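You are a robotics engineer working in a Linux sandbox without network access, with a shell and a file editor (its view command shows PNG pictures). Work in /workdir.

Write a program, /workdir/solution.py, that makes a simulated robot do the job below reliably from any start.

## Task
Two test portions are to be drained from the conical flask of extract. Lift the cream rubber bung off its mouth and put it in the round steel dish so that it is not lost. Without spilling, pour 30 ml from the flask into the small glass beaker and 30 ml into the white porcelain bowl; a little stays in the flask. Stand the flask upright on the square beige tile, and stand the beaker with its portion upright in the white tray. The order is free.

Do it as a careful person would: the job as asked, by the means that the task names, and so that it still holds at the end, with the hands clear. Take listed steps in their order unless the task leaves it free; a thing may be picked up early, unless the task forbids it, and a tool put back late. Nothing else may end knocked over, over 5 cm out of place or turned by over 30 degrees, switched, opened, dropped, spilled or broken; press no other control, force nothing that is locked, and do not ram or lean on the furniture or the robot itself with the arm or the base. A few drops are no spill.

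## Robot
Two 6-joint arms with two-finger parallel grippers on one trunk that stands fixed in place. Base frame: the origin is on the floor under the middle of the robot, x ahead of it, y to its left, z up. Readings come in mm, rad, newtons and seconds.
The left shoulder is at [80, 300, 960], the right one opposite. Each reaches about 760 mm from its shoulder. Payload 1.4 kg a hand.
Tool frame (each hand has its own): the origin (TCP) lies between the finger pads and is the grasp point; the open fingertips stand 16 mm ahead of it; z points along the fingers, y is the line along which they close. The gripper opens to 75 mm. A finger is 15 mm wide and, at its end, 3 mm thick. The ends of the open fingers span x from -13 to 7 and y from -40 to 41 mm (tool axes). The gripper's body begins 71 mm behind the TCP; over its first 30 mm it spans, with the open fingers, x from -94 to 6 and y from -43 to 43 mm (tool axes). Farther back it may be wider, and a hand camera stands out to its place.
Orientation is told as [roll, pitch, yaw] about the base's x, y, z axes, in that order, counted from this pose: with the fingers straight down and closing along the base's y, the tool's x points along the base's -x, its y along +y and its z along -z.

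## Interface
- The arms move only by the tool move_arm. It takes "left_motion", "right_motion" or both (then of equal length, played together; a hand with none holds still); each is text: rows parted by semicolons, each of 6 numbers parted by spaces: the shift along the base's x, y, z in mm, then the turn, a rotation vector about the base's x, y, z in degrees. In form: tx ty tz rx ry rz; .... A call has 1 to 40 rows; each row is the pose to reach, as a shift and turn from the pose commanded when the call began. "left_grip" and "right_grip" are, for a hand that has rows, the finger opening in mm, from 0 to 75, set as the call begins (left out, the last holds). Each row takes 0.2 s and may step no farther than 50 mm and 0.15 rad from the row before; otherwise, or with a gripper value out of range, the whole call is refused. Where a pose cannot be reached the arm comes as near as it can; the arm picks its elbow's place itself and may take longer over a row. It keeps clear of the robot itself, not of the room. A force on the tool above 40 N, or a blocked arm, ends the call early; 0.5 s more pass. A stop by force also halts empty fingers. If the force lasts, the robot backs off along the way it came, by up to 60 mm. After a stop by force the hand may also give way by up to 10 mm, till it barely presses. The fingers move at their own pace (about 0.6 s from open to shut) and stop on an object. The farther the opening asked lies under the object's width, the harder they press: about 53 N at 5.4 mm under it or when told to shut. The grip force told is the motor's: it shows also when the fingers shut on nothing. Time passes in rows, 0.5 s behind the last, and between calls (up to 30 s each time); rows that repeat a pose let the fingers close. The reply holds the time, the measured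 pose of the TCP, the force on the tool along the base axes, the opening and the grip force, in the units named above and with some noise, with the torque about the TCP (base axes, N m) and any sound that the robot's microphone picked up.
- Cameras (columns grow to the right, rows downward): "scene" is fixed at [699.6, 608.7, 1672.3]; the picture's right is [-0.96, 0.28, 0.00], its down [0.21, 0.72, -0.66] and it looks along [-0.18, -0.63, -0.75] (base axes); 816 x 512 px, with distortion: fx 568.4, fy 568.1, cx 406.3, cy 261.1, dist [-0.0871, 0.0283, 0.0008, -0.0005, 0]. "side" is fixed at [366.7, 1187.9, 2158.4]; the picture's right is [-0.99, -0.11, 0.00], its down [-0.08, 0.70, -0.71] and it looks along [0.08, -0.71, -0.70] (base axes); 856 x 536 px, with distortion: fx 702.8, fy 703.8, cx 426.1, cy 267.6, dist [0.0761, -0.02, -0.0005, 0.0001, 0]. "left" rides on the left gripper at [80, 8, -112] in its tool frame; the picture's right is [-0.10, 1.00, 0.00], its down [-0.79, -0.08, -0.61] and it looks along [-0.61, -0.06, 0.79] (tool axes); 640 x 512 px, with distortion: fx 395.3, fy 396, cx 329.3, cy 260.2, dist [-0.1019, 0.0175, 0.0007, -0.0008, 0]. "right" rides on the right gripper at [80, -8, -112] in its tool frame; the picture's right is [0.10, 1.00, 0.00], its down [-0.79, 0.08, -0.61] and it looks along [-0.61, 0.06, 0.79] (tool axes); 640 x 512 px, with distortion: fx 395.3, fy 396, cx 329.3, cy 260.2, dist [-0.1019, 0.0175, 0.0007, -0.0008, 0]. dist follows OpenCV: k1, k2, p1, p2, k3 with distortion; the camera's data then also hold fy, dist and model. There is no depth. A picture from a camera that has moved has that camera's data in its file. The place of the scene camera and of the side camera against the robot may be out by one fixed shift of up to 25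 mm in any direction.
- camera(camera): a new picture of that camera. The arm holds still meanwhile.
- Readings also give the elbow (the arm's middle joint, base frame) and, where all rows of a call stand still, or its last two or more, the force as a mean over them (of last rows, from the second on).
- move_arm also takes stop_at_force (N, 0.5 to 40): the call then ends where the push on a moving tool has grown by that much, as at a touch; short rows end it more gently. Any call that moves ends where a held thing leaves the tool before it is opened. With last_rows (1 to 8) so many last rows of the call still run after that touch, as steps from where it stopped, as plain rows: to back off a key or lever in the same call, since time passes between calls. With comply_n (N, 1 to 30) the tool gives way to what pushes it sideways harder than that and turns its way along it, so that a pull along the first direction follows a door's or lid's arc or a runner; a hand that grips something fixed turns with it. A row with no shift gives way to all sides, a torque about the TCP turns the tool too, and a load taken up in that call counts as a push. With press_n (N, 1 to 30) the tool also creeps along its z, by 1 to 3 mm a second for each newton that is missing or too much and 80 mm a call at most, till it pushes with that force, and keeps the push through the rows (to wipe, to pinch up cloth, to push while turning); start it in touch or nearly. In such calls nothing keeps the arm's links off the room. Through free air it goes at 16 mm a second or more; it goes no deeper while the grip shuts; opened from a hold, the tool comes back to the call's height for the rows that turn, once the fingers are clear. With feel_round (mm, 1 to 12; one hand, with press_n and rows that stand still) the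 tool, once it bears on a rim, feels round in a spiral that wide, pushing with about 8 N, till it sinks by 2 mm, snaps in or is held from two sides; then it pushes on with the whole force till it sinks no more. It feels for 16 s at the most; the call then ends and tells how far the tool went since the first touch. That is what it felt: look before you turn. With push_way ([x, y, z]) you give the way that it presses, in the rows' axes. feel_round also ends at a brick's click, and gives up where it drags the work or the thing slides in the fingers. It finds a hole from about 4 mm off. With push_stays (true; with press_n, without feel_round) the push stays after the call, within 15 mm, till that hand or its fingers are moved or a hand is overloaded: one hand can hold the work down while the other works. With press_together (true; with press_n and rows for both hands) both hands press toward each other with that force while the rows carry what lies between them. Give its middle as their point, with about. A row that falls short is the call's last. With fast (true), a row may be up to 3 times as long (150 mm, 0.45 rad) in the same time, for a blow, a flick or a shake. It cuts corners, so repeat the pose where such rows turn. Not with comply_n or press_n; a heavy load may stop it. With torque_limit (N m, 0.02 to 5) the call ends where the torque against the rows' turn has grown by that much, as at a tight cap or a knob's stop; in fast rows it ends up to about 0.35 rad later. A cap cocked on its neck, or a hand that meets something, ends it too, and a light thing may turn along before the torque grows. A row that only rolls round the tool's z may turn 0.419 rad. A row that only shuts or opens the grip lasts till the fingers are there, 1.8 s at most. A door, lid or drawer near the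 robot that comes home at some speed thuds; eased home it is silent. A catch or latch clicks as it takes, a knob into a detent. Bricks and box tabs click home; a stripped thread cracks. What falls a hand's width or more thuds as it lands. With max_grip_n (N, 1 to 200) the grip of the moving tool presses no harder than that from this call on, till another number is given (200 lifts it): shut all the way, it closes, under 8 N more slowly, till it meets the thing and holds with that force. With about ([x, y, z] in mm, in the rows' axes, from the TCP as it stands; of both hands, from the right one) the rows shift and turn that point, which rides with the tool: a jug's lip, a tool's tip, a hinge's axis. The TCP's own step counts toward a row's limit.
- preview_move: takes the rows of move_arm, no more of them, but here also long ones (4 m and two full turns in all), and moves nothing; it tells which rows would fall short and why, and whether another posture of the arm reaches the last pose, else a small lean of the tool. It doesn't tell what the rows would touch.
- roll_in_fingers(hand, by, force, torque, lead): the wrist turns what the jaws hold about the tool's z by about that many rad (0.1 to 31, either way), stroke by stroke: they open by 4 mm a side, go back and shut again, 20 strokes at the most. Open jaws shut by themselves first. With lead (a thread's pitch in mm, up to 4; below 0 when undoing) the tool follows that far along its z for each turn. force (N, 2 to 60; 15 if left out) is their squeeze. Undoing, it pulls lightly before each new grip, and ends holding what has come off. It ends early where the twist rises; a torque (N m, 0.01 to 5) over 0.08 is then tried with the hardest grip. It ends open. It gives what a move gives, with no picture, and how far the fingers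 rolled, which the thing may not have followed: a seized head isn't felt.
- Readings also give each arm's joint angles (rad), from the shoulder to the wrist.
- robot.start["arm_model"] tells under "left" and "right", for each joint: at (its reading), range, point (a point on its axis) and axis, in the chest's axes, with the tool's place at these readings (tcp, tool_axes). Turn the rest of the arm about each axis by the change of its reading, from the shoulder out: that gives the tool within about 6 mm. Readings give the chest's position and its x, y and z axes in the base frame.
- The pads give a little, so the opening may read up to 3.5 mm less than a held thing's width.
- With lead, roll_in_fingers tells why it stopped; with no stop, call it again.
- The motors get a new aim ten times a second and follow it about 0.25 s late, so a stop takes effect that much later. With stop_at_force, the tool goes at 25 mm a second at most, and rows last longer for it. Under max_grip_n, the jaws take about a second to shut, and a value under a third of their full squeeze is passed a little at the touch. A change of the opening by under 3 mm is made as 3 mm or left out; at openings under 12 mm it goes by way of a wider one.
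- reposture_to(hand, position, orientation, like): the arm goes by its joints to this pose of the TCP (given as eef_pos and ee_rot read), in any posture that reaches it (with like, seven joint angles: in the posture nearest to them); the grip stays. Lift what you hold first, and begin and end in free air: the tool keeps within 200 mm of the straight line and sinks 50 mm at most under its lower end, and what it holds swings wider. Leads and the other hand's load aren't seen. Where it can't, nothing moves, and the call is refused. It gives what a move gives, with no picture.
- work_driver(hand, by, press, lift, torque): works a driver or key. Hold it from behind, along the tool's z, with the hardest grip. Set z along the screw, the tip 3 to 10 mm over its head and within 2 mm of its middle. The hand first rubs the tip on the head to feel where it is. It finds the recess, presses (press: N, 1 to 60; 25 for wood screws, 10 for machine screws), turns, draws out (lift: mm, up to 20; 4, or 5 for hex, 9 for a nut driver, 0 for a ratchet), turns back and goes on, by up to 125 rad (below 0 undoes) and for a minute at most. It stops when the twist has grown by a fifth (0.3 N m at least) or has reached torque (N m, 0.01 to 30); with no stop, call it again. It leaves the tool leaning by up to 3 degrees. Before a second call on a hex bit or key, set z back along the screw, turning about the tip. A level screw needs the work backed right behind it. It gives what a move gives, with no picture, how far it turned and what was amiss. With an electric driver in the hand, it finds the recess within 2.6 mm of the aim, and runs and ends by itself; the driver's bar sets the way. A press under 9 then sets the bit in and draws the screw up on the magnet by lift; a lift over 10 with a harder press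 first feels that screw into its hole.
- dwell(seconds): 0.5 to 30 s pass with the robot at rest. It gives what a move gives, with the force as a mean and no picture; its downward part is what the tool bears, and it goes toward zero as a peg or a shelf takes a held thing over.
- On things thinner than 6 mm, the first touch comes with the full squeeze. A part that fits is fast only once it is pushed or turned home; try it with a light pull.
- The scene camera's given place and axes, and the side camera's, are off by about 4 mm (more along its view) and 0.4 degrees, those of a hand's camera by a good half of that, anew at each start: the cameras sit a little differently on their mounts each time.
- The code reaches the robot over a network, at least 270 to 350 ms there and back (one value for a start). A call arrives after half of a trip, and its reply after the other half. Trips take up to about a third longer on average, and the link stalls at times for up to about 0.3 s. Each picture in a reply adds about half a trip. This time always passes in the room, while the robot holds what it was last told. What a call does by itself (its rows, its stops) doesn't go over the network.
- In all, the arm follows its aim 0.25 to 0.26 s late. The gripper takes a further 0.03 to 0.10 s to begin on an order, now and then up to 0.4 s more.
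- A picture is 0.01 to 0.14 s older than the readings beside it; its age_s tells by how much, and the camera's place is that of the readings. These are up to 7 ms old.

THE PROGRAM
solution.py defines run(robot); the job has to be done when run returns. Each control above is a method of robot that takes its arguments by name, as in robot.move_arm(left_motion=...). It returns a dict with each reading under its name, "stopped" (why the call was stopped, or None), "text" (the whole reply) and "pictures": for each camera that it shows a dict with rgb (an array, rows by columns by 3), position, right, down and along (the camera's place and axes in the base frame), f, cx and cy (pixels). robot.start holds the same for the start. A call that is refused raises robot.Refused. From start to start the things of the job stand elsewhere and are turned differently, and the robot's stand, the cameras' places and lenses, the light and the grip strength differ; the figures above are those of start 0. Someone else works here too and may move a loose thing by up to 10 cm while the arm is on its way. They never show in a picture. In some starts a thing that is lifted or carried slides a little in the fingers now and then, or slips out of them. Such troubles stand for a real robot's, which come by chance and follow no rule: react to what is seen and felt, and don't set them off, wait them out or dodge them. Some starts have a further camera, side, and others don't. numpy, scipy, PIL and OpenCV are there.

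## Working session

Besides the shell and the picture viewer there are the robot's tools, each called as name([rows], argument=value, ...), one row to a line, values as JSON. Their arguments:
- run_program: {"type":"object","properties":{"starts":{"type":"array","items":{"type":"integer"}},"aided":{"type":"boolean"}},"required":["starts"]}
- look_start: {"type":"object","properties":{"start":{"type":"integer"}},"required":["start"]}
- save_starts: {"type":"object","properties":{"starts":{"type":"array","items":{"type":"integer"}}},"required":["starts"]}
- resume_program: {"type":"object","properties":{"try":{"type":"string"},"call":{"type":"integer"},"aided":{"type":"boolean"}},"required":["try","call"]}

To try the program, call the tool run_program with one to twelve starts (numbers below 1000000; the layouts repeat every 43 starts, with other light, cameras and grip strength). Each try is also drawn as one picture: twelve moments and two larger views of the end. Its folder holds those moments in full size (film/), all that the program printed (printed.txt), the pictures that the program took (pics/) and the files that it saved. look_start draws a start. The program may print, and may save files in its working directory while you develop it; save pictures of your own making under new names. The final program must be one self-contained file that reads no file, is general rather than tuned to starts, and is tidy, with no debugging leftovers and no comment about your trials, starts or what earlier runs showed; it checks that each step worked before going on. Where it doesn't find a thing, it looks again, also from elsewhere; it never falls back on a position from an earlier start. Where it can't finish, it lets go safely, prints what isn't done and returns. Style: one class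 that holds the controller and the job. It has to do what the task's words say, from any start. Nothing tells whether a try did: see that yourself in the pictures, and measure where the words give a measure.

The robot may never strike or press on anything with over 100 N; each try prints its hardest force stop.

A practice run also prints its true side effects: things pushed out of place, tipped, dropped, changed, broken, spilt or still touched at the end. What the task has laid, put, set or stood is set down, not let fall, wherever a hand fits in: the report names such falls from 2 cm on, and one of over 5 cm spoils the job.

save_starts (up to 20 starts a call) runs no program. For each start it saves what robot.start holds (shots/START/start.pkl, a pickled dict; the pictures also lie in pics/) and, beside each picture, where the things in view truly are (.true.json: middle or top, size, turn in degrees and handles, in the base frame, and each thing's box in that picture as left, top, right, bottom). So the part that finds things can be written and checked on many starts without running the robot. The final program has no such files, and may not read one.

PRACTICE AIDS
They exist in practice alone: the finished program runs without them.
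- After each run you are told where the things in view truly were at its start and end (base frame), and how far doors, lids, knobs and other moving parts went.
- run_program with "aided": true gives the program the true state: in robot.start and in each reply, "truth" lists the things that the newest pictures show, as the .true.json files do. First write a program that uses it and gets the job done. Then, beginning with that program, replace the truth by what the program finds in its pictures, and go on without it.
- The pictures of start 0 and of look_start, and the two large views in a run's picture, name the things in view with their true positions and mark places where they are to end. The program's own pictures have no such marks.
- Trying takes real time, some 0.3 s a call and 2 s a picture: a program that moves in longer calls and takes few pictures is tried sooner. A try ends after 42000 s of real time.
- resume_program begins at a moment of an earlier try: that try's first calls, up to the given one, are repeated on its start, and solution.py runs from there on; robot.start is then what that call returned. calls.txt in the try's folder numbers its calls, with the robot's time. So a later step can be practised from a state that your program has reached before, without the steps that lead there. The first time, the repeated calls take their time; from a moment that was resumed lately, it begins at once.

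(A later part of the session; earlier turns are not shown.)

```bash
cd /workdir; cat tools/kin.py; cat tools/vis0.py; cat tools/fit0.py
```

```text
import numpy as np
from scipy.spatial.transform import Rotation as Rot
R0=np.diag([-1.,1.,-1.])
def rot(v): return Rot.from_rotvec(v).as_matrix()
def rvec(R): return Rot.from_matrix(R).as_rotvec()
def read_R(rpy): return Rot.from_euler('xyz',rpy).as_matrix()@R0
def to_rpy(R): return Rot.from_matrix(R@R0.T).as_euler('xyz')
def toolR(yaw,down,roll=0):
    """yaw: heading, down: degrees below horizontal (90 = straight down), roll about tool z"""
    return rot([0,0,np.radians(yaw)])@rot([0,np.radians(down-90),0])@R0@rot([0,0,np.radians(roll)])
class Arm:
    def __init__(s,start,side):
        m=start['arm_model'][side]; k=[0,1,3,4,5,6]
        o=np.array([0,0,960.])
        s.at=np.array(m['at'])[k]; s.rng=np.array(m['range'])[k]; s.pt=np.array(m['point'])[k]+o; s.ax=np.array(m['axis'])[k]
        s.ax/=np.linalg.norm(s.ax,axis=1)[:,None]
        s.tcp=np.array(m['tcp'])+o; s.R=Rot.from_matrix(np.array(m['tool_axes']).T).as_matrix()
    def fk(s,q,full=False):
        R=np.eye(3); t=np.zeros(3); P=[];A=[]
        for i in range(6):
            P.append(R@s.pt[i]+t); A.append(R@s.ax[i])
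            Ri=rot(s.ax[i]*(q[i]-s.at[i])); t=t+R@(s.pt[i]-Ri@s.pt[i]); R=R@Ri
        p=R@s.tcp+t; Rt=R@s.R
        if full: return p,Rt,np.array(P),np.array(A)
        return p,Rt
    def ik(s,p,R,q0=None,n=60):
        q=(s.at if q0 is None else np.array(q0)).copy()
        for it in range(n):
            pp,RR,P,A=s.fk(q,True)
            e=np.r_[p-pp,200*rvec(R@RR.T)]
            if np.linalg.norm(e)<0.05: break
            J=np.r_[np.cross(A,pp-P).T,200*A.T]
            dq=np.linalg.solve(J.T@J+60*np.eye(6),J.T@e)
            dq*=min(1,0.4/np.abs(dq).max())
            q=np.clip(q+dq,s.rng[:,0],s.rng[:,1]); q[2]=max(q[2],0.25)
        return q,np.linalg.norm(e[:3]),np.degrees(np.linalg.norm(e[3:])/200)
import json,cv2,numpy as np,pickle,ast
from kin import *
from scipy.ndimage import map_coordinates,gaussian_filter
from scipy.optimize import least_squares
class Cam:
    def __init__(s,d):
        s.p=np.array(d['position'],float); s.R=Rot.from_matrix(np.array([d['right'],d['down'],d['along']]).T).as_matrix()
        s.f=np.array([d['f'],d.get('fy',d['f'])]); s.c=np.array([d['cx'],d['cy']]); s.k=np.array(d.get('dist',[0]*5))
    def proj(s,P):
        q=(P-s.p)@s.R; x=q[...,0]/q[...,2]; y=q[...,1]/q[...,2]; r2=np.minimum(x*x+y*y,2.5); k=s.k
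        g=1+k[0]*r2+k[1]*r2*r2
        return np.stack([x*g+2*k[2]*x*y+k[3]*(r2+2*x*x),y*g+k[2]*(r2+2*y*y)+2*k[3]*x*y],-1)*s.f+s.c
    def ray(s,u):
        K=np.array([[s.f[0],0,s.c[0]],[0,s.f[1],s.c[1]],[0,0,1]])
        n=cv2.undistortPointsIter(np.array(u,float).reshape(-1,1,2),K,s.k,None,None,(3,30,1e-9)).reshape(-1,2)
        d=np.c_[n,np.ones(len(n))]@s.R.T
        return d/np.linalg.norm(d,axis=1)[:,None]
def load(f): return cv2.imread(f+'.png'),Cam(json.load(open(f+'.json')))
def circ(c,r,z,n=48):
    a=np.linspace(0,2*np.pi,n+1); return np.c_[c[0]+r*np.cos(a),c[1]+r*np.sin(a),np.full(n+1,z)]
def rect(c,yaw,a,b,z):
    k=np.array([[1,1],[-1,1],[-1,-1],[1,-1],[1,1]])*[a/2,b/2]; k=np.concatenate([np.linspace(k[i],k[i+1],10) for i in range(4)])
    return np.c_[k,np.zeros(len(k))]@rot([0,0,np.radians(yaw)]).T+[c[0],c[1],z]
def draw(im,cam,P,col=(0,255,0),sc=1,o=(0,0)):
    if ((P-cam.p)@cam.R[:,2]).min()<20: return
    u=(cam.proj(P)-o+0.5)*sc-0.5; cv2.polylines(im,[np.round(u*16).astype(np.int32)],False,col,1,cv2.LINE_AA,4)
def overlay(im,cam,T):
    c=lambda n:T[n]['centre']
    for P in [circ(c('evaporating dish'),42,821),circ(c('steel weighing dish'),42,822),circ(c('small beaker'),26,859),circ(c('small beaker'),24,789),circ(c('conical flask'),38,790),circ(c('conical flask'),19,926),circ(c('rubber bung'),16,952),
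        rect(c('cooling tile'),T['cooling tile']['yaw'],150,150,800),rect(c('enamel tray'),T['enamel tray']['yaw'],260,180,810)]: draw(im,cam,P)
from vis0 import *
TABLE=788.
NAMES={'bung':'rubber bung','dish':'steel weighing dish','flask':'conical flask','beaker':'small beaker','bowl':'evaporating dish','tile':'cooling tile','tray':'enamel tray'}
def ring(r,z,n=48):
    a=(np.arange(n)+.5)*2*np.pi/n
    return np.c_[r*np.cos(a),r*np.sin(a),np.full(n,z)],np.c_[-np.sin(a),np.cos(a),0*a]
def sides(r0,z0,r1,z1,eye,n=10):
    f=(np.arange(n)+.5)/n; r=r0+(r1-r0)*f; z=z0+(z1-z0)*f; sl=(r1-r0)/(z1-z0)
    c=np.clip((r0-sl*(z0-eye[2]))/np.hypot(eye[0],eye[1]),-1,1); P=[];T=[]
    for s in (1,-1):
        a=np.arctan2(eye[1],eye[0])+s*np.arccos(c)
        P.append(np.c_[r*np.cos(a),r*np.sin(a),z]); T.append(np.tile(s*np.array([sl*np.cos(a),sl*np.sin(a),1]),(n,1)))
    return np.vstack(P),np.vstack(T)
def box(a,b,z,cut,n=12):
    P=[];T=[]
    for k in range(4):
        u=np.array([np.cos(k*np.pi/2),np.sin(k*np.pi/2),0]); t=np.array([-u[1],u[0],0]); h,w=(a/2,b/2) if k%2==0 else (b/2,a/2)
        P.append(u*h+np.linspace(-w+cut,w-cut,n)[:,None]*t+[0,0,z]); T.append(np.tile(t,(n,1)))
    return np.vstack(P),np.vstack(T)
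G=dict(bowl_r=42,bowl_z=32.5,dish_r=42,dish_z=33.5,bk_r=25.5,bk_z=71,bb_r=22,bb_z=1.5,bu_r0=19,bu_r1=16,bu_z=164,tile_a=150,tile_z=12,tray_a=259,tray_b=179,tray_z=21,fr_r=18.5,fr_z=137,fb_r=35,fb_z=1.5,fc_r0=39.5,fc_r1=17,fn_r=16)
def outline(name,eye,G=G):
    if name=='bowl': return [(*ring(G['bowl_r'],G['bowl_z']),'step')]
    if name=='dish': return [(*ring(G['dish_r'],G['dish_z']),'step')]
    if name=='beaker': return [(*ring(G['bk_r'],G['bk_z']),'ridge'),(*ring(G['bb_r'],G['bb_z']),'ridge')]
    if name=='tile':
        P,T=box(G['tile_a'],G['tile_a'],G['tile_z'],6); near=np.einsum('ij,ij->i',np.cross(T,[0,0,1]),eye-P)>0
        P[near,2]=0.5
        return [(P,T,'step')]
    if name=='tray':
        P,T=box(G['tray_a'],G['tray_b'],G['tray_z'],22); return [(P,T,'step')]
    if name=='flask':
        P,T=ring(G['bu_r1'],G['bu_z'],32); far=(P[:,:2]@eye[:2]<0)==(eye[2]>G['bu_z'])
        if eye[2]<G['bu_z']: T=-T
        Pb,Tb=ring(G['fb_r'],G['fb_z']); nb=Pb[:,:2]@eye[:2]>0.4*35*np.hypot(*eye[:2])
        return [(*sides(G['bu_r0'],140,G['bu_r1'],164,eye,6),'any'),(P[far],T[far],'any'),(Pb[nb],Tb[nb],'ridge')]
def place(name,x,eye,G=G):
    Rz=rot([0,0,x[2]]); o=np.array([x[0],x[1],TABLE])
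    return [(P@Rz.T+o,T@Rz.T,k) for P,T,k in outline(name,(eye-o)@Rz,G)]
GRIP={'right':[(228,200),(238,205),(225,372),(328,385),(328,425),(416,430),(420,218),(435,216),(585,390),(515,480),(515,512),(120,512),(50,390),(100,318)],
      'left':[(215,215),(232,215),(235,432),(322,430),(325,385),(440,378),(420,200),(432,198),(570,320),(612,395),(540,512),(135,512),(58,395)]}
def prep(im,hand=None):
    g=cv2.cvtColor(im,cv2.COLOR_BGR2GRAY).astype(np.float32)
    m=np.ones(g.shape,np.uint8)
    if hand: cv2.fillPoly(m,[np.array(GRIP[hand])],0); m=cv2.erode(m,np.ones((7,7)))
    m[:3]=m[-3:]=0; m[:,:3]=m[:,-3:]=0
    return cv2.GaussianBlur(g,(0,0),0.7),m
def samp(img,u): return cv2.remap(img,u[...,0].astype(np.float32),u[...,1].astype(np.float32),cv2.INTER_LINEAR,borderMode=cv2.BORDER_REPLICATE)
def normals(cam,P,T):
    u=cam.proj(P); t=cam.proj(P+0.1*T)-u; t/=np.linalg.norm(t,axis=1)[:,None]+1e-12
    return u,np.c_[-t[:,1],t[:,0]],t   # outward
def response(g,u,n,t,kind,off,w):
    def S(o): return sum(samp(g,u[:,None]+n[:,None]*o[...,None]+t[:,None]*d) for d in(-1.2,0,1.2))/3
    o=off[None,:]+0*w[:,None]
    if kind=='ridge':
        c=S(o); a=S(o-w[:,None]); b=S(o+w[:,None]); return (c-0.5*(a+b)-0.25*np.abs(a-b))
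    d=S(o-0.8)-S(o+0.8)
    return d if kind=='step' else np.abs(d)
def measure(g,m,cam,P,T,kind,R):
    u,n,t=normals(cam,P,T); dep=(P-cam.p)@cam.R[:,2]
    ok=(dep>40)&(samp(m,u[:,None])[:,0]>0)&(np.abs(u-cam.c)<500).all(1)
    off=np.arange(-R,R+.01,0.5)
    r=response(g,u,n,t,kind,off,np.clip(1.8*cam.f[0]/np.maximum(dep,40),1.5,6))
    pk=np.zeros_like(r,bool); pk[:,1:-1]=(r[:,1:-1]>=r[:,:-2])&(r[:,1:-1]>r[:,2:])
    sc=np.where(pk,np.sqrt(np.maximum(r,0))*np.exp(-0.5*(off/(0.7*R))**2),0); i=np.clip(sc.argmax(1),1,len(off)-2); k=np.arange(len(P))
    a,b,c=r[k,i-1],r[k,i],r[k,i+1]; d=off[i]+0.25*np.clip((a-c)/np.minimum(a-2*b+c,-1e-6),-1,1)
    ok&=(b>4)&pk[k,i]
    return ok,u+n*d[:,None],n,b
def moved(cam,d,piv):
    c=Cam.__new__(Cam); c.__dict__.update(cam.__dict__); R=rot(d[3:]); c.R=R@cam.R; c.p=R@(cam.p-piv)+piv+d[:3]; return c
def fitcam(g,m,cam,X,d0=None,prior=(6,.08),radii=(14,10,7,5,4,3,3,2.5,2.5),G=G):
    d=np.zeros(6) if d0 is None else d0.copy(); piv=cam.p
    for R in radii:
        c=moved(cam,d,piv); obs=[]
        for name,x in X.items():
            for j,(P,T,kind) in enumerate(place(name,x,c.p,G)):
                ok,u,n,b=measure(g,m,c,P,T,kind,R)
                if ok.sum()>3: obs.append((name,j,ok,P[ok],u[ok],n[ok],b[ok]))
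        P=np.vstack([o[3] for o in obs]);U=np.vstack([o[4] for o in obs]);N=np.vstack([o[5] for o in obs])
        f=lambda d:np.r_[((moved(cam,d,piv).proj(P)-U)*N).sum(1),d[:3]/prior[0]*.5,d[3:]/prior[1]*.5]
        s=least_squares(f,d,loss='cauchy',f_scale=R/5,x_scale=[1,1,1,.005,.005,.005]); d=s.x
    return d,obs,s.fun[:-6]
def coarse(g,m,cam,X,span=40):
    gb=cv2.GaussianBlur(g,(0,0),2); gx=cv2.Sobel(gb,cv2.CV_32F,1,0)/8; gy=cv2.Sobel(gb,cv2.CV_32F,0,1)/8; mag=np.hypot(gx,gy)+1.5; gx*=m/mag; gy*=m/mag
    best=(-1,None)
    for roll in np.radians([-6,-4,-2,0,2,4,6]):
        c=moved(cam,np.r_[0,0,0,cam.R[:,2]*roll],cam.p)
        parts=[(P,T) for n,x in X.items() for P,T,k in place(n,x,c.p) if k=='step']
        P=np.vstack([p[0] for p in parts]);T=np.vstack([p[1] for p in parts]); k=((P-c.p)@c.R[:,2]>40); u,n,t=normals(c,P[k],T[k])
        o=np.stack(np.meshgrid(np.arange(-span,span+1,2),np.arange(-span,span+1,2)),-1).reshape(-1,2)
        U=u[None]+o[:,None]; s=-(samp(gx,U)*n[:,0]+samp(gy,U)*n[:,1]).sum(1); i=s.argmax()
        if s[i]>best[0]: best=(s[i],np.r_[0,0,0,cam.R[:,2]*roll+cam.R@np.array([o[i,1],-o[i,0],0])/cam.f[0]/1.1])
    return best[1]
def truthX(things):
    T={t['name']:t for t in things}
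    return {k:np.array([*T[v]['centre'][:2],np.radians(T[v]['yaw'])]) for k,v in NAMES.items() if k!='bung' and v in T}
def show(im,cam,X,obs=None,sc=1,G=G):
    im=cv2.resize(im,None,fx=sc,fy=sc,interpolation=cv2.INTER_CUBIC)
    for n,x in X.items():
        for P,T,k in place(n,x,cam.p,G):
            for u in cam.proj(P[(P-cam.p)@cam.R[:,2]>40]): cv2.circle(im,tuple(np.round(((u+.5)*sc-.5)*16).astype(int)),12,(0,255,0),-1,cv2.LINE_AA,4)
    return im
```

```bash
cd /workdir; cat tools/exp_base.py; cat tools/exp3.py; cat tools/e_cal.py; cat tools/mock0.py
```

```text
import json,pickle,time
class X:
    def __init__(s,robot):
        s.r=robot; s.last=robot.start; s.cmd={}
        for h in ('left','right'):
            s.cmd[h]=(np.array(s.last[h+'_eef_pos'],float),read_R(s.last[h+'_ee_rot']))
        s.log=[]
    def meas(s,h): return np.array(s.last[h+'_eef_pos'],float),read_R(s.last[h+'_ee_rot'])
    def rec(s,tag,r):
        s.last={**s.last,**r}
        s.log.append((tag,{k:(v if k!='pictures' else {c:{a:b for a,b in p.items() if a!='rgb'} for c,p in v.items()}) for k,v in r.items()},dict(s.cmd)))
    def save(s): pickle.dump(s.log,open('log.pkl','wb'))
    def go(s,h,p,R,step=30,rstep=0.1,hold=1,grip=None,**kw):
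        p=np.array(p,float)
        while True:
            p0,Rc=s.cmd[h]; dp=p-p0; dr=rvec(R@Rc.T)
            n=max(1,int(np.ceil(max(np.linalg.norm(dp)/step,np.linalg.norm(dr)/rstep))))
            m=min(n,40-hold)
            fr=[(i+1)/n for i in range(m)]+[m/n]*hold
            rows=';'.join(' '.join('%.3f'%v for v in np.r_[dp*f,np.degrees(dr*f)]) for f in fr)
            a={h+'_motion':rows,**kw}
            if grip is not None: a[h+'_grip']=grip
            r=s.r.move_arm(**a)
            s.cmd[h]=(p0+dp*m/n,rot(dr*m/n)@Rc)
            s.rec('move',r)
            pm,Rm=s.meas(h)
            print('go',h,'t',r['t'],'cmd',s.cmd[h][0].round(1),'err',(pm-s.cmd[h][0]).round(1),np.degrees(rvec(Rm@s.cmd[h][1].T)).round(2),'q',r[h+'_joint angles'],'F',r[h+'_contact_force'],'w',r[h+'_grip_width'],r[h+'_finger_force'],r['stopped'],list(r.get('pictures',{})))
            if m==n or r['stopped']: return r
    def cam(s,c):
        r=s.r.camera(camera=c); s.rec('cam '+c,r); return r
    def setup(s):
        s.arm={h:Arm(s.r.start,h) for h in ('left','right')}
    def q(s,h): return np.array(s.last[h+'_joint angles'])[[0,1,3,4,5,6]]
    def goj(s,h,p,R,hold=1,grip=None,**kw):
        """joint-space straight path"""
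        A=s.arm[h]; p0,Rc=s.cmd[h]
        qa,_,_=A.ik(p0,Rc,s.q(h)); qb,e,er=A.ik(np.array(p,float),R,qa)
        if e>1 or er>1: print('UNREACHABLE',h,p,e,er,qb); return None
        n=max(1,int(np.ceil(max(np.abs(qb-qa).max()/0.06,np.linalg.norm(p-p0)/25))))
        poses=[A.fk(qa+(qb-qa)*(i+1)/n) for i in range(n)]
        return s.play(h,poses,hold,grip,**kw)
    def play(s,h,poses,hold=1,grip=None,**kw):
        poses=poses+[poses[-1]]*hold
        while poses:
            part,poses=poses[:40],poses[40:]
            p0,Rc=s.cmd[h]
            rows=';'.join(' '.join('%.3f'%v for v in np.r_[p-p0,np.degrees(rvec(R@Rc.T))]) for p,R in part)
            a={h+'_motion':rows,**kw}
            if grip is not None: a[h+'_grip']=grip
            r=s.r.move_arm(**a); s.cmd[h]=part[-1]; s.rec('move',r)
            pm,Rm=s.meas(h)
            print('go',h,'t',r['t'],'cmd',s.cmd[h][0].round(1),'err',(pm-s.cmd[h][0]).round(1),np.degrees(rvec(Rm@s.cmd[h][1].T)).round(2),'q',r[h+'_joint angles'],'F',r[h+'_contact_force'],'w',r[h+'_grip_width'],r[h+'_finger_force'],r['stopped'],[(k,v) for k,v in r.items() if 'reach' in k or 'sound' in k])
            if r['stopped']: break
        return r
    def look(s,h,target,dist,elev,off=20,daz=0):
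        b=np.array([60,300 if h=='left' else -300]); t=np.array(target,float)
        az=np.degrees(np.arctan2(*(t[:2]-b)[::-1]))+daz
        R=toolR(az,elev+off)
        v=toolR(az,elev)[:,2]
        p=t-dist*v-R@np.array([80,8 if h=='left' else -8,-112])
        r=s.goj(h,p,R)
        if r is not None: return s.cam(h)
class Z_(Y):
    def resume(s,run,start=0,off=None):
        st=pickle.load(open('/workdir/shots/%d/start.pkl'%start,'rb')); s.arm={h:Arm(st,h) for h in ('left','right')}
        L=[l for l in pickle.load(open('/workdir/runs/%s/log.pkl'%run,'rb')) if l[0]!='corr']
        for l in L: s.last={**s.last,**l[1]}
        s.cmd=L[-1][2]
        s.X=truthX(json.load(open('/workdir/shots/%d/pics/000_scene.true.json'%start))['things'])
        s.off={'right':np.radians([0.26,1.22,-1.47,2.0,1.53,-4.56]),'left':np.radians([-1.31,1.85,-1.46,2.8,-2.01,-1.78])}
        s.mount={}
        for h in s.arm:
            c=Cam(st['pictures'][h]); p=np.array(st[h+'_eef_pos']); R=read_R(st[h+'_ee_rot']); s.mount[h]=((c.p-p)@R,R.T@c.R)
    def qc(s,h): return s.arm[h].ik(*s.cmd[h],s.q(h))[0]
    def path(s,h,poses,hold=1,**kw):
        A=s.arm[h]; lag=s.qc(h)-s.q(h); q=s.q(h)+s.off[h]; out=[]
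        for p,R in poses:
            q,e,er=A.ik(p,R,q)
            if e>1 or er>.5: print('far',e,er,q)
            out.append(A.fk(np.clip(q-s.off[h]+lag,A.rng[:,0]+.01,A.rng[:,1]-.01)))
        r=s.play(h,out,hold,**kw); print('   dq',np.degrees(s.q(h)+s.off[h]-q).round(2),'lag',np.degrees(s.qc(h)-s.q(h)).round(2)); return r
    def tru(s,h): return s.arm[h].fk(s.q(h)+s.off[h])
    def line(s,h,p,R,step=10,rstep=.04,**kw):
        p0,R1=s.tru(h); dr=rvec(R@R1.T); n=max(1,int(np.ceil(max(np.linalg.norm(p-p0)/step,np.linalg.norm(dr)/rstep))))
        return s.path(h,[(p0+(p-p0)*(i+1)/n,rot(dr*(i+1)/n)@R1) for i in range(n)],**kw)
    def lk2(s,h,t,dist,elev,off=20,daz=0):
        az=s.head(h,t)+daz; R=toolR(az,elev+off); v=toolR(az,elev)[:,2]
        s.line(h,t-dist*v-R@s.mount[h][0],R,step=20,rstep=.08); return s.cam(h)
def pourpose(lip,head,d,th,mouth=26):
    hd=np.array([np.cos(np.radians(head)),np.sin(np.radians(head)),0]); left=np.array([-hd[1],hd[0],0])
    Rf=rot([0,0,np.radians(d*np.sin(np.radians(min(th,90))))])@rot(-hd*np.radians(th))
    return lip-Rf@(np.array([0,0,mouth])+17*left),Rf@toolR(head,d)
def pour2(lip,psi,gam,d,th,mouth=26):
    Rf=rot([0,0,np.radians(psi)])@rot([0,np.radians(th),0])
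    return lip-Rf@np.array([17,0,mouth]),Rf@toolR(gam,d)
def main(robot):
    x=Y(robot); x.init(); Z=np.array([0,0,1.])
    rng=np.random.default_rng(int(robot.start['pictures']['scene']['position'][0]))
    park={h:(np.array([330.,300 if h=='left' else -300,1020]),toolR(0,45)) for h in x.arm}
    for h in x.arm: x.goj(h,*park[h])
    for c in robot.start['pictures']: x.cam(c)
    for h in x.arm:
        A=x.arm[h]; n=0
        for _ in range(1500):
            if n>=14: break
            names=['dish','bowl','tile','flask','beaker'] if h=='right' else ['tray','bowl','flask','beaker']
            t=np.r_[x.X[rng.choice(names)][:2],810]
            roll=rng.choice([0,0,0,-100,-60,60,100]) if n>2 else 0
            az=x.head(h,t)+rng.uniform(-25,25); elev=rng.uniform(25,55); R=toolR(az,elev+(15 if roll==0 else 0),roll)
            v=R@rot([0,np.radians(-18),0])[:,2]
            p=t-rng.uniform(280,420)*v-R@x.mount[h][0]
            q,e,er=A.ik(p,R,x.q(h))
            if e>.2 or er>.2 or (np.minimum(q-A.rng[:,0],A.rng[:,1]-q)<.08).any() or q[2]<.5: continue
            ok=True
            for f in np.linspace(0,1,12):
                pp,RR,P,_=A.fk(x.q(h)*(1-f)+q*f,True)
                for c,r in [(pp,45),(pp+RR@x.mount[h][0],25),(pp+RR@[-44,0,-90],75),(P[3],60),(P[4],60)]:
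                    if (c[0]+r>420 and c[2]-r<880) or (c[2]-r<965 and np.hypot(*(c[:2]-x.X['flask'][:2]))<r+60) or c[2]-r<850 or abs(c[1])>420 or c[1]*(1 if h=='left' else -1)<-120: ok=False
            if not ok: continue
            r=x.goj(h,p,R,grip=75 if n<11 else (50,33,0)[n-11]); x.cam(h); n+=1
            if any('reach' in k for k in r): x.cmd[h]=x.meas(h)
        x.goj(h,*park[h],grip=75)
    for h in x.arm:
        x.goj(h,park[h][0]+[130,0,0],toolR(0,5))
        for w in (75,52,33,0): x.grip(h,w); x.cam(h)
    x.save()
import sys,pickle,json,importlib.util,os,time
from kin import *
class Mock:
    def __init__(s,n):
        s.start=pickle.load(open(f'/workdir/shots/{n}/start.pkl','rb')); s.start['truth']=json.load(open(f'/workdir/shots/{n}/pics/000_scene.true.json'))['things']
        for c in ('left','right','side'): s.start['truth']+=json.load(open(f'/workdir/shots/{n}/pics/000_{c}.true.json'))['things']
        s.A={h:Arm(s.start,h) for h in('left','right')}; s.q={h:a.at.copy() for h,a in s.A.items()}; s.t=0; s.n=0
    def rep(s):
        r={k:v for k,v in s.start.items() if k not in('pictures','arm_model')}; r['t']=round(s.t,1)
        for h,a in s.A.items():
            p,R=a.fk(s.q[h]); r[h+'_eef_pos']=list(p); r[h+'_ee_rot']=list(to_rpy(R)); r[h+'_joint angles']=[round(float(v),3) for v in np.insert(s.q[h],2,0)]
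        return r
    def move_arm(s,**k):
        for h,a in s.A.items():
            if h+'_motion' in k:
                p,R=a.fk(s.q[h]); rows=np.array([[float(v) for v in r.split()] for r in k[h+'_motion'].split(';')]); assert len(rows)<=40
                for r in rows: s.q[h],e,er=a.ik(p+r[:3],rot(np.radians(r[3:]))@R,s.q[h]); s.t+=.2
        s.t+=.9; return s.rep()
    def camera(s,camera): s.n+=1; return dict(stopped=None,pictures={camera:s.start['pictures'][camera]},truth=s.start['truth'])
if __name__=='__main__':
    sp=importlib.util.spec_from_file_location('sol','/workdir/solution.py'); m=importlib.util.module_from_spec(sp); sp.loader.exec_module(m)
    os.chdir('/tmp')
    for n in sys.argv[1:]:
        r=Mock(int(n)); t=time.time(); m.run(r); print('MOCK',n,'sim',r.t,'pics',r.n,'real',time.time()-t)
```

```bash
cd /workdir; cat tools/exp2.py; cat tools/e_grasp.py; cat tools/mont.py tools/crop.py; cat runs/006_start0/calls.txt | tail -40; ls runs/006_start0 runs/006_start0/pics runs/006_start0/film
```

```text
class Y(X):
    def init(s):
        s.setup(); s.corr={h:(np.zeros(3),np.eye(3)) for h in s.arm}; s.seen=set()
        s.X=truthX(s.r.start['truth']); s.mount={}
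        for h in s.arm:
            c=Cam(s.r.start['pictures'][h]); p,R=s.meas(h); s.mount[h]=((c.p-p)@R,R.T@c.R)
    def true(s,h):
        p,R=s.meas(h); cp,cR=s.corr[h]; return p+R@cp,R@cR
    def see(s,h,names=None,mask=True):
        r=s.cam(h); pic=r['pictures'][h]; cam=Cam(pic); im=pic['rgb'][...,::-1].copy()
        p,R=s.meas(h); pt,Rt=s.true(h); cam.p=pt+Rt@s.mount[h][0]; cam.R=Rt@s.mount[h][1]
        g,m=prep(im,h); X={k:v for k,v in s.X.items() if names is None or k in names}
        d=coarse(g,m,cam,X) if h not in s.seen else None
        d,obs,res=fitcam(g,m,cam,X,d,prior=(6,.08) if d is not None else (2,.008))
        s.seen.add(h); c=moved(cam,d,cam.p); Rt=c.R@s.mount[h][1].T; pt=c.p-Rt@s.mount[h][0]
        s.corr[h]=((pt-p)@R,R.T@Rt); print('see',h,s.corr[h][0].round(1),np.degrees(rvec(s.corr[h][1])).round(2),len(res),np.median(np.abs(res)).round(2))
        s.log.append(('corr',h,s.corr[h]))
    def rd(s,h,p,R):
        cp,cR=s.corr[h]; R=R@cR.T; return np.array(p,float)-R@cp,R
    def to(s,h,p,R,n=2,lin=False,**kw):
        p,R=s.rd(h,p,R)
        r=(s.go(h,p,R,step=10,rstep=.05,**kw) if lin else s.goj(h,p,R,**kw))
        for i in range(n):
            pm,Rm=s.meas(h)
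            if np.linalg.norm(p-pm)<1.5: break
            pc,Rc=s.cmd[h]; s.go(h,pc+(p-pm),R@Rm.T@Rc)
        return r
    def lk(s,h,target,dist,elev,off=20,daz=0,names=None):
        b=np.array([60,300 if h=='left' else -300]); t=np.array(target,float)
        az=np.degrees(np.arctan2(*(t[:2]-b)[::-1]))+daz
        R=toolR(az,elev+off); v=toolR(az,elev)[:,2]
        s.to(h,t-dist*v-R@s.mount[h][0],R,n=0); s.see(h,names)
    def head(s,h,t): return np.degrees(np.arctan2(t[1]-(300 if h=='left' else -300),t[0]-60))
    def grip(s,h,w,**kw):
        return s.play(h,[s.cmd[h]],hold=4,grip=w,**kw)
    def truth(s):
        r=s.cam('scene'); print([(t['name'],t['centre'],t.get('tilt')) for t in r['truth'] if t['name'] in NAMES.values()])
def run(robot):
    x=Y(robot); x.init(); h='right'
    F,B,W,S=[np.r_[x.X[k][:2],TABLE] for k in ('flask','beaker','bowl','dish')]; Z=np.array([0,0,1.])
    x.goj('right',[430,-300,1000],toolR(0,70))
    x.goj('left',[430,300,1000],toolR(0,70))
    x.lk(h,W,260,50)
    x.lk(h,F+70*Z,300,25)
    R=toolR(x.head(h,F),22); g=F+152*Z
    x.to(h,g-50*R[:,2],R); x.see(h)
    x.to(h,g-3*R[:,2],R,lin=True); x.cam(h)
    x.grip(h,0,max_grip_n=20); x.cam(h)
    x.to(h,g+40*Z,R,lin=True,n=0); x.cam(h); x.truth()
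    R=toolR(x.head(h,S),60)
    x.to(h,S+130*Z,R); x.see(h,['dish','tile','bowl'])
    x.to(h,S+28*Z,R,lin=True); x.cam(h)
    x.grip(h,52); x.cam(h)
    x.to(h,S+130*Z,R,lin=True,n=0); x.cam(h); x.truth()
    del x.X['dish']
    x.grip(h,75,max_grip_n=200)
    x.lk(h,F+70*Z,300,25,names=['tile','tray','beaker'])
    R=toolR(x.head(h,F),18); g=F+117*Z
    x.to(h,g-55*R[:,2],R); x.cam(h)
    x.to(h,g-2*R[:,2],R,lin=True); x.cam(h)
    x.grip(h,0); x.cam(h); x.truth()
    x.to(h,g+100*Z,R,lin=True,n=0); x.cam(h); x.truth()
    x.lk('left',B+20*Z,320,40,names=['tile','tray','beaker','bowl'])
    x.save()
import sys,cv2,numpy as np
def montage(files,out,cols=2,scale=1.0,labels=None):
    ims=[cv2.imread(f) if isinstance(f,str) else f for f in files]
    ims=[cv2.resize(i,None,fx=scale,fy=scale,interpolation=cv2.INTER_AREA if scale<1 else cv2.INTER_CUBIC) for i in ims]
    h=max(i.shape[0] for i in ims); w=max(i.shape[1] for i in ims)
    rows=(len(ims)+cols-1)//cols
    M=np.zeros((rows*h,cols*w,3),np.uint8)
    for k,i in enumerate(ims):
        i=i.copy()
        lab=labels[k] if labels else (files[k][-32:] if isinstance(files[k],str) else str(k))
        cv2.putText(i,lab,(3,12),0,0.42,(0,255,255),1)
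        M[k//cols*h:k//cols*h+i.shape[0],k%cols*w:k%cols*w+i.shape[1]]=i
    cv2.imwrite(out,M)
if __name__=='__main__':
    montage(sys.argv[4:],sys.argv[1],int(sys.argv[2]),float(sys.argv[3]))
import cv2,numpy as np
def crop(f,x0,y0,x1,y1,sc,flip=True,gamma=1.0):
    im=cv2.imread(f) if isinstance(f,str) else f
    c=cv2.resize(im[y0:y1,x0:x1],None,fx=sc,fy=sc,interpolation=cv2.INTER_CUBIC)
    if gamma!=1: c=(255*(c/255.)**gamma).astype(np.uint8)
    return c[::-1,::-1].copy() if flip else c
def hcat(ims):
    h=max(i.shape[0] for i in ims); return np.hstack([np.pad(i,((0,h-i.shape[0]),(0,4),(0,0))) for i in ims])
def vcat(ims):
    w=max(i.shape[1] for i in ims); return np.vstack([np.pad(i,((0,4),(0,w-i.shape[1]),(0,0))) for i in ims])
47 75.3 s move_arm
48 75.6 s camera
49 79.9 s move_arm
50 80.2 s camera
51 87.4 s move_arm
52 87.8 s camera
53 88.3 s camera
54 88.8 s camera
55 93.2 s move_arm
56 93.5 s camera
57 94.0 s camera
58 98.0 s move_arm
59 98.4 s camera
60 98.9 s camera
61 102.3 s move_arm
62 102.7 s camera
63 103.2 s camera
64 106.2 s move_arm
65 106.5 s camera
66 107.0 s camera
67 110.0 s move_arm
68 110.4 s camera
69 111.0 s camera
70 113.6 s move_arm
71 113.9 s camera
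72 114.5 s camera
73 117.2 s move_arm
74 117.5 s camera
75 118.0 s camera
76 120.6 s move_arm
77 121.0 s camera
78 121.6 s camera
79 124.2 s move_arm
80 124.5 s camera
81 125.0 s camera
82 127.6 s move_arm
83 128.0 s camera
84 128.5 s camera
85 129.0 s camera
86 129.5 s camera
runs/006_start0:
calls.txt
film
film.png
log.pkl
pics
printed.txt
solution.py

runs/006_start0/film:
00_0s.png
01_14s.png
02_26s.png
03_39s.png
04_53s.png
05_65s.png
06_70s.png
07_87s.png
08_94s.png
09_110s.png
10_124s.png
11_130s.png

runs/006_start0/pics:
058_left.json
058_left.png
061_left.json
061_left.png
063_right.json
063_right.png
066_right.json
066_right.png
067_left.json
067_left.png
068_scene.json
068_scene.png
070_right.json
070_right.png
071_left.json
071_left.png
074_right.json
074_right.png
075_left.json
075_left.png
078_right.json
078_right.png
079_left.json
079_left.png
081_right.json
081_right.png
082_left.json
082_left.png
085_right.json
085_right.png
086_left.json
086_left.png
088_right.json
088_right.png
089_left.json
089_left.png
092_right.json
092_right.png
093_left.json
093_left.png
095_right.json
095_right.png
096_left.json
096_left.png
099_right.json
099_right.png
100_left.json
100_left.png
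102_right.json
102_right.png
103_left.json
103_left.png
104_scene.json
104_scene.png
105_side.json
105_side.png
```

View /workdir/start0/pics/000_scene.png

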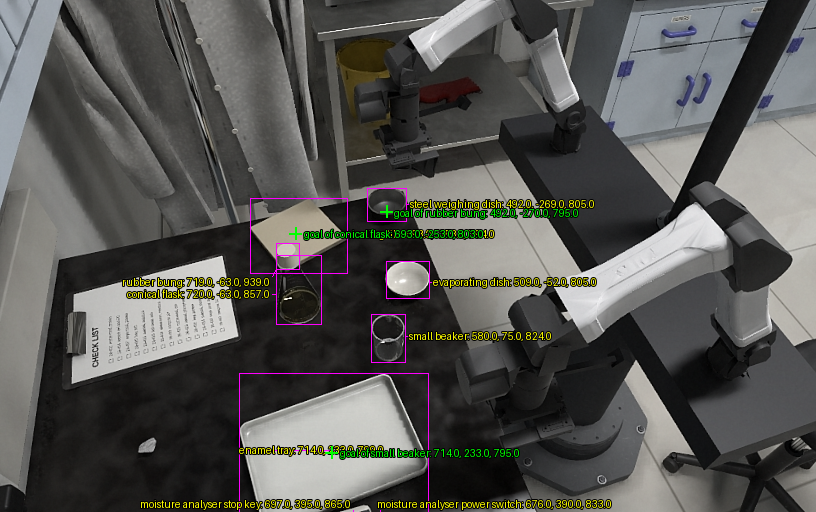

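```bash
cd /workdir; cat runs/006_start0/solution.py | tail -32; P=runs/006_start0/pics; python3 tools/mont.py view/m.png 2 1.0 $P/085_right.png $P/086_left.png $P/099_right.png $P/100_left.png
```

```text
            c=Cam(st['pictures'][h]); p=np.array(st[h+'_eef_pos']); R=read_R(st[h+'_ee_rot']); s.mount[h]=((c.p-p)@R,R.T@c.R)
    def qc(s,h): return s.arm[h].ik(*s.cmd[h],s.q(h))[0]
    def path(s,h,poses,hold=1,**kw):
        A=s.arm[h]; lag=s.qc(h)-s.q(h); q=s.q(h)+s.off[h]; out=[]
        for p,R in poses:
            q,e,er=A.ik(p,R,q)
            if e>1 or er>.5: print('far',e,er,q)
            out.append(A.fk(np.clip(q-s.off[h]+lag,A.rng[:,0]+.01,A.rng[:,1]-.01)))
        r=s.play(h,out,hold,**kw); print('   dq',np.degrees(s.q(h)+s.off[h]-q).round(2),'lag',np.degrees(s.qc(h)-s.q(h)).round(2)); return r
    def tru(s,h): return s.arm[h].fk(s.q(h)+s.off[h])
    def line(s,h,p,R,step=10,rstep=.04,**kw):
        p0,R1=s.tru(h); dr=rvec(R@R1.T); n=max(1,int(np.ceil(max(np.linalg.norm(p-p0)/step,np.linalg.norm(dr)/rstep))))
        return s.path(h,[(p0+(p-p0)*(i+1)/n,rot(dr*(i+1)/n)@R1) for i in range(n)],**kw)
    def lk2(s,h,t,dist,elev,off=20,daz=0):
        az=s.head(h,t)+daz; R=toolR(az,elev+off); v=toolR(az,elev)[:,2]
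        s.line(h,t-dist*v-R@s.mount[h][0],R,step=20,rstep=.08); return s.cam(h)
def pourpose(lip,head,d,th,mouth=26):
    hd=np.array([np.cos(np.radians(head)),np.sin(np.radians(head)),0]); left=np.array([-hd[1],hd[0],0])
    Rf=rot([0,0,np.radians(d*np.sin(np.radians(min(th,90))))])@rot(-hd*np.radians(th))
    return lip-Rf@(np.array([0,0,mouth])+17*left),Rf@toolR(head,d)
def run(robot):
    x=Z_(robot); x.resume('005_start0'); h='right'
    F,B,W,S=[np.r_[x.X[k][:2],TABLE] for k in ('flask','beaker','bowl','dish')]; Z=np.array([0,0,1.])
    x.lk2('left',B+25*Z,290,25,off=22)
    hd=x.head(h,B)-3; left=np.array([-np.sin(np.radians(hd)),np.cos(np.radians(hd)),0])
    x.line(h,*pourpose(B+230*Z-left*40,hd,18,0)); x.cam(h)
    x.path(h,[pourpose(B+(230-t*1.6)*Z-left*(40-t/2),hd,18,t) for t in range(2,61,2)]); x.cam(h); x.cam('left'); x.truth()
    for th in (66,72,76,79,82,84,86,88,90,92):
        x.line(h,*pourpose(B+max(92,134-(th-60)*3.5)*Z-left*10,hd,18,th),step=4,rstep=.01,hold=4); print(th); r=x.cam(h); r=x.cam('left')
        print([(t['name'],t['centre'],t.get('tilt')) for t in r['truth'] if 'flask' in t['name']])
    x.cam('scene');x.cam('side')
    x.save()
```

View /workdir/view/m.png

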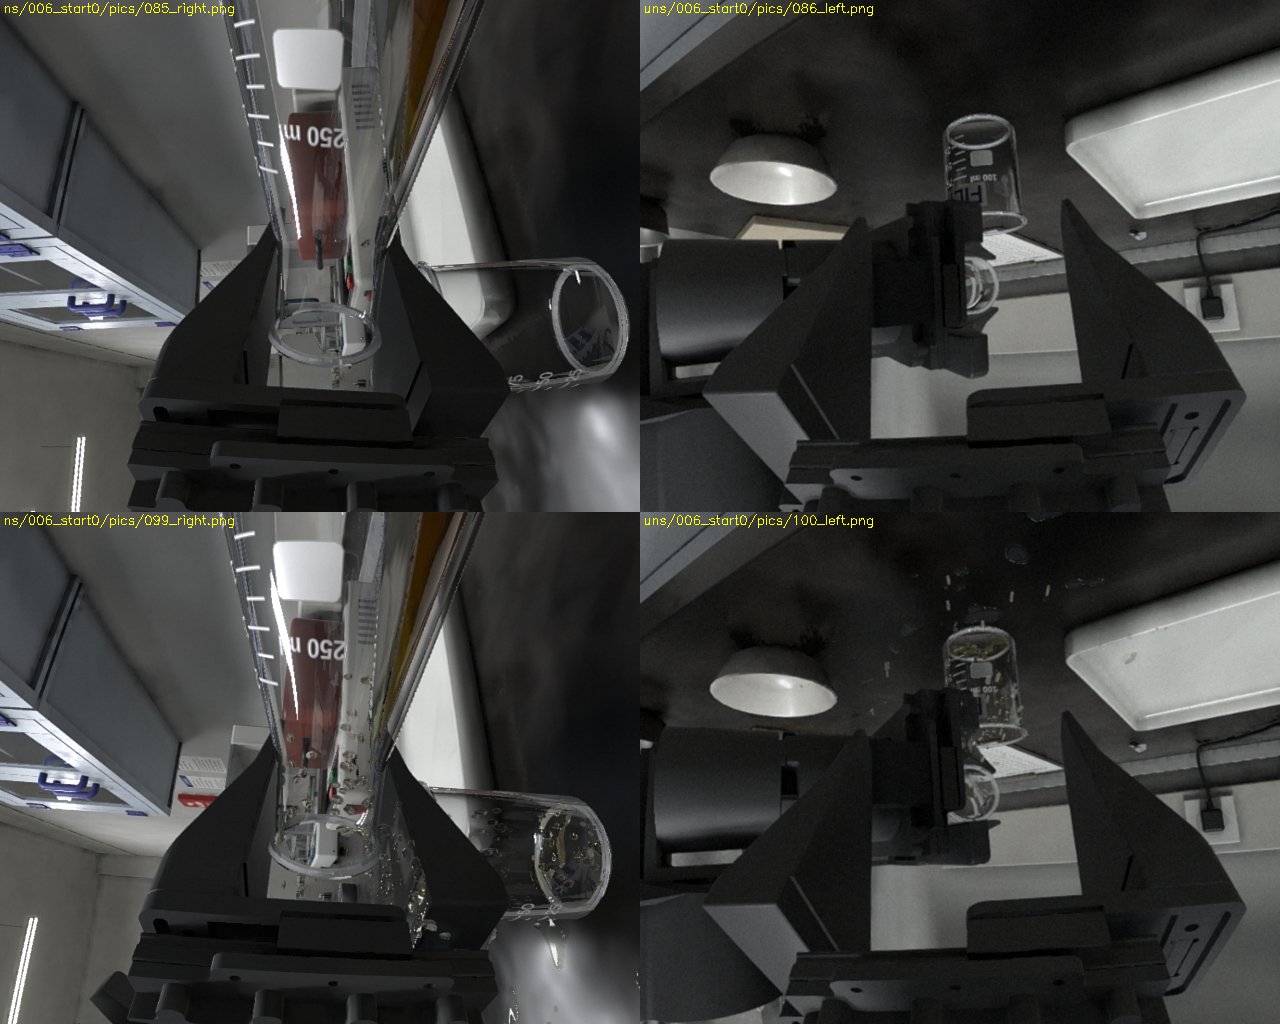

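```bash
cd /workdir; ls runs/009_start3/pics | grep png | tr '\n' ' '; F=""; for s in 3 15 25 27 31 35; do F="$F $(ls runs/009_start$s/pics/*scene.png | tail -1)"; done; python3 tools/mont.py view/m.png 2 0.9 $F; cat runs/009_start3/pics/$(ls runs/009_start3/pics | grep right.json | head -2 | tail -1)
```

```text
000_left.png 000_right.png 000_scene.png 000_side.png 004_scene.png 005_right.png 006_left.png 007_side.png 010_left.png 012_left.png 015_left.png 018_left.png 020_left.png 023_left.png 027_left.png 029_left.png 034_left.png 037_left.png 039_left.png 042_left.png 044_left.png 047_left.png 051_right.png 053_right.png 056_right.png 059_right.png 061_right.png 064_right.png 067_right.png 069_right.png 072_right.png 074_right.png 076_right.png 079_right.png 081_right.png 084_right.png 089_left.png 091_left.png 093_left.png 096_left.png 099_right.png 102_right.png 104_right.png 106_right.png {"position": [194.2, -308.5, 1043.8], "right": [-0.0718, 0.9949, -0.0706], "down": [0.1283, 0.0793, 0.9885], "along": [0.9892, 0.0619, -0.1334], "f": 395.3, "cx": 329.3, "cy": 260.2, "fy": 396.0, "dist": [-0.1019, 0.0175, 0.0007, -0.0008, 0], "model": "radial", "age_s": 0.035}
```

View /workdir/view/m.png

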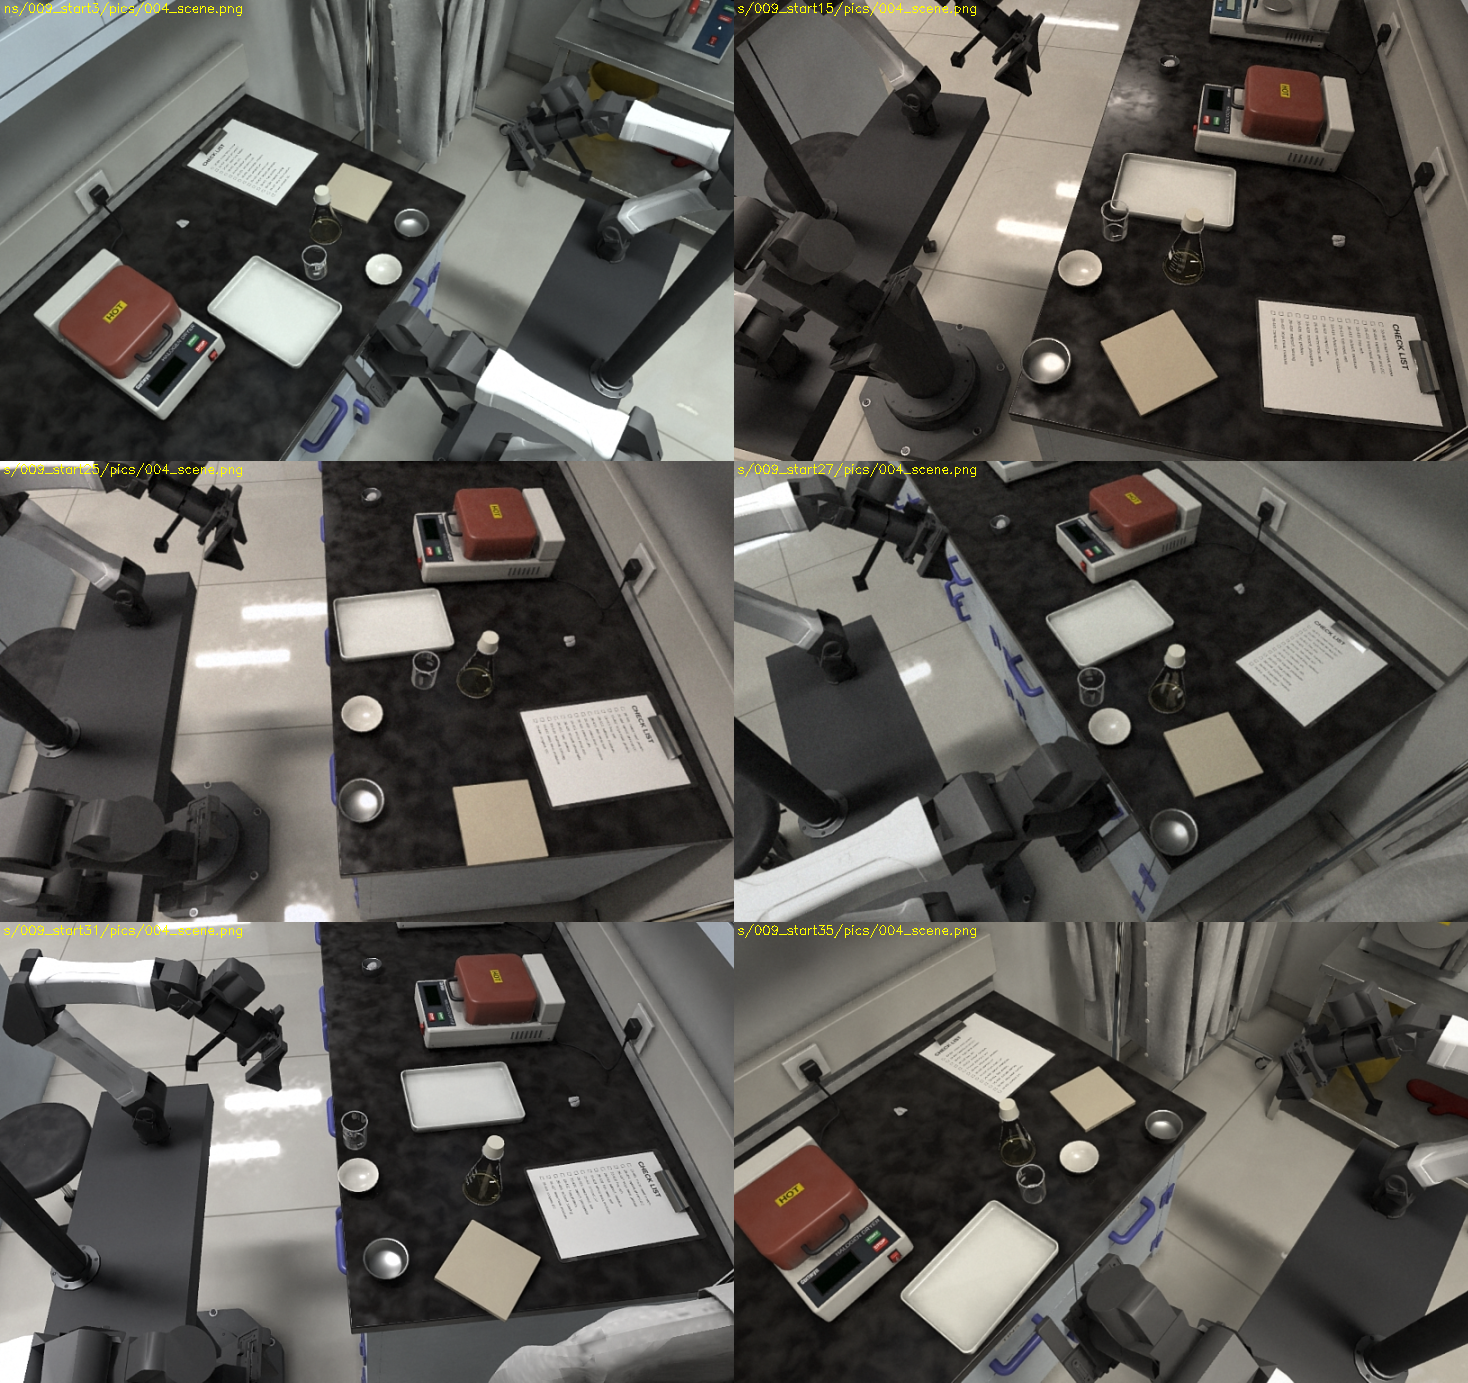

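```bash
cd /workdir; P=runs/009_start3/pics; python3 tools/mont.py view/m.png 3 0.8 $P/005_right.png $P/006_left.png $P/007_side.png $P/099_right.png $P/102_right.png $P/104_right.png $P/106_right.png $P/089_left.png $P/093_left.png
```

```text
(no output)
```

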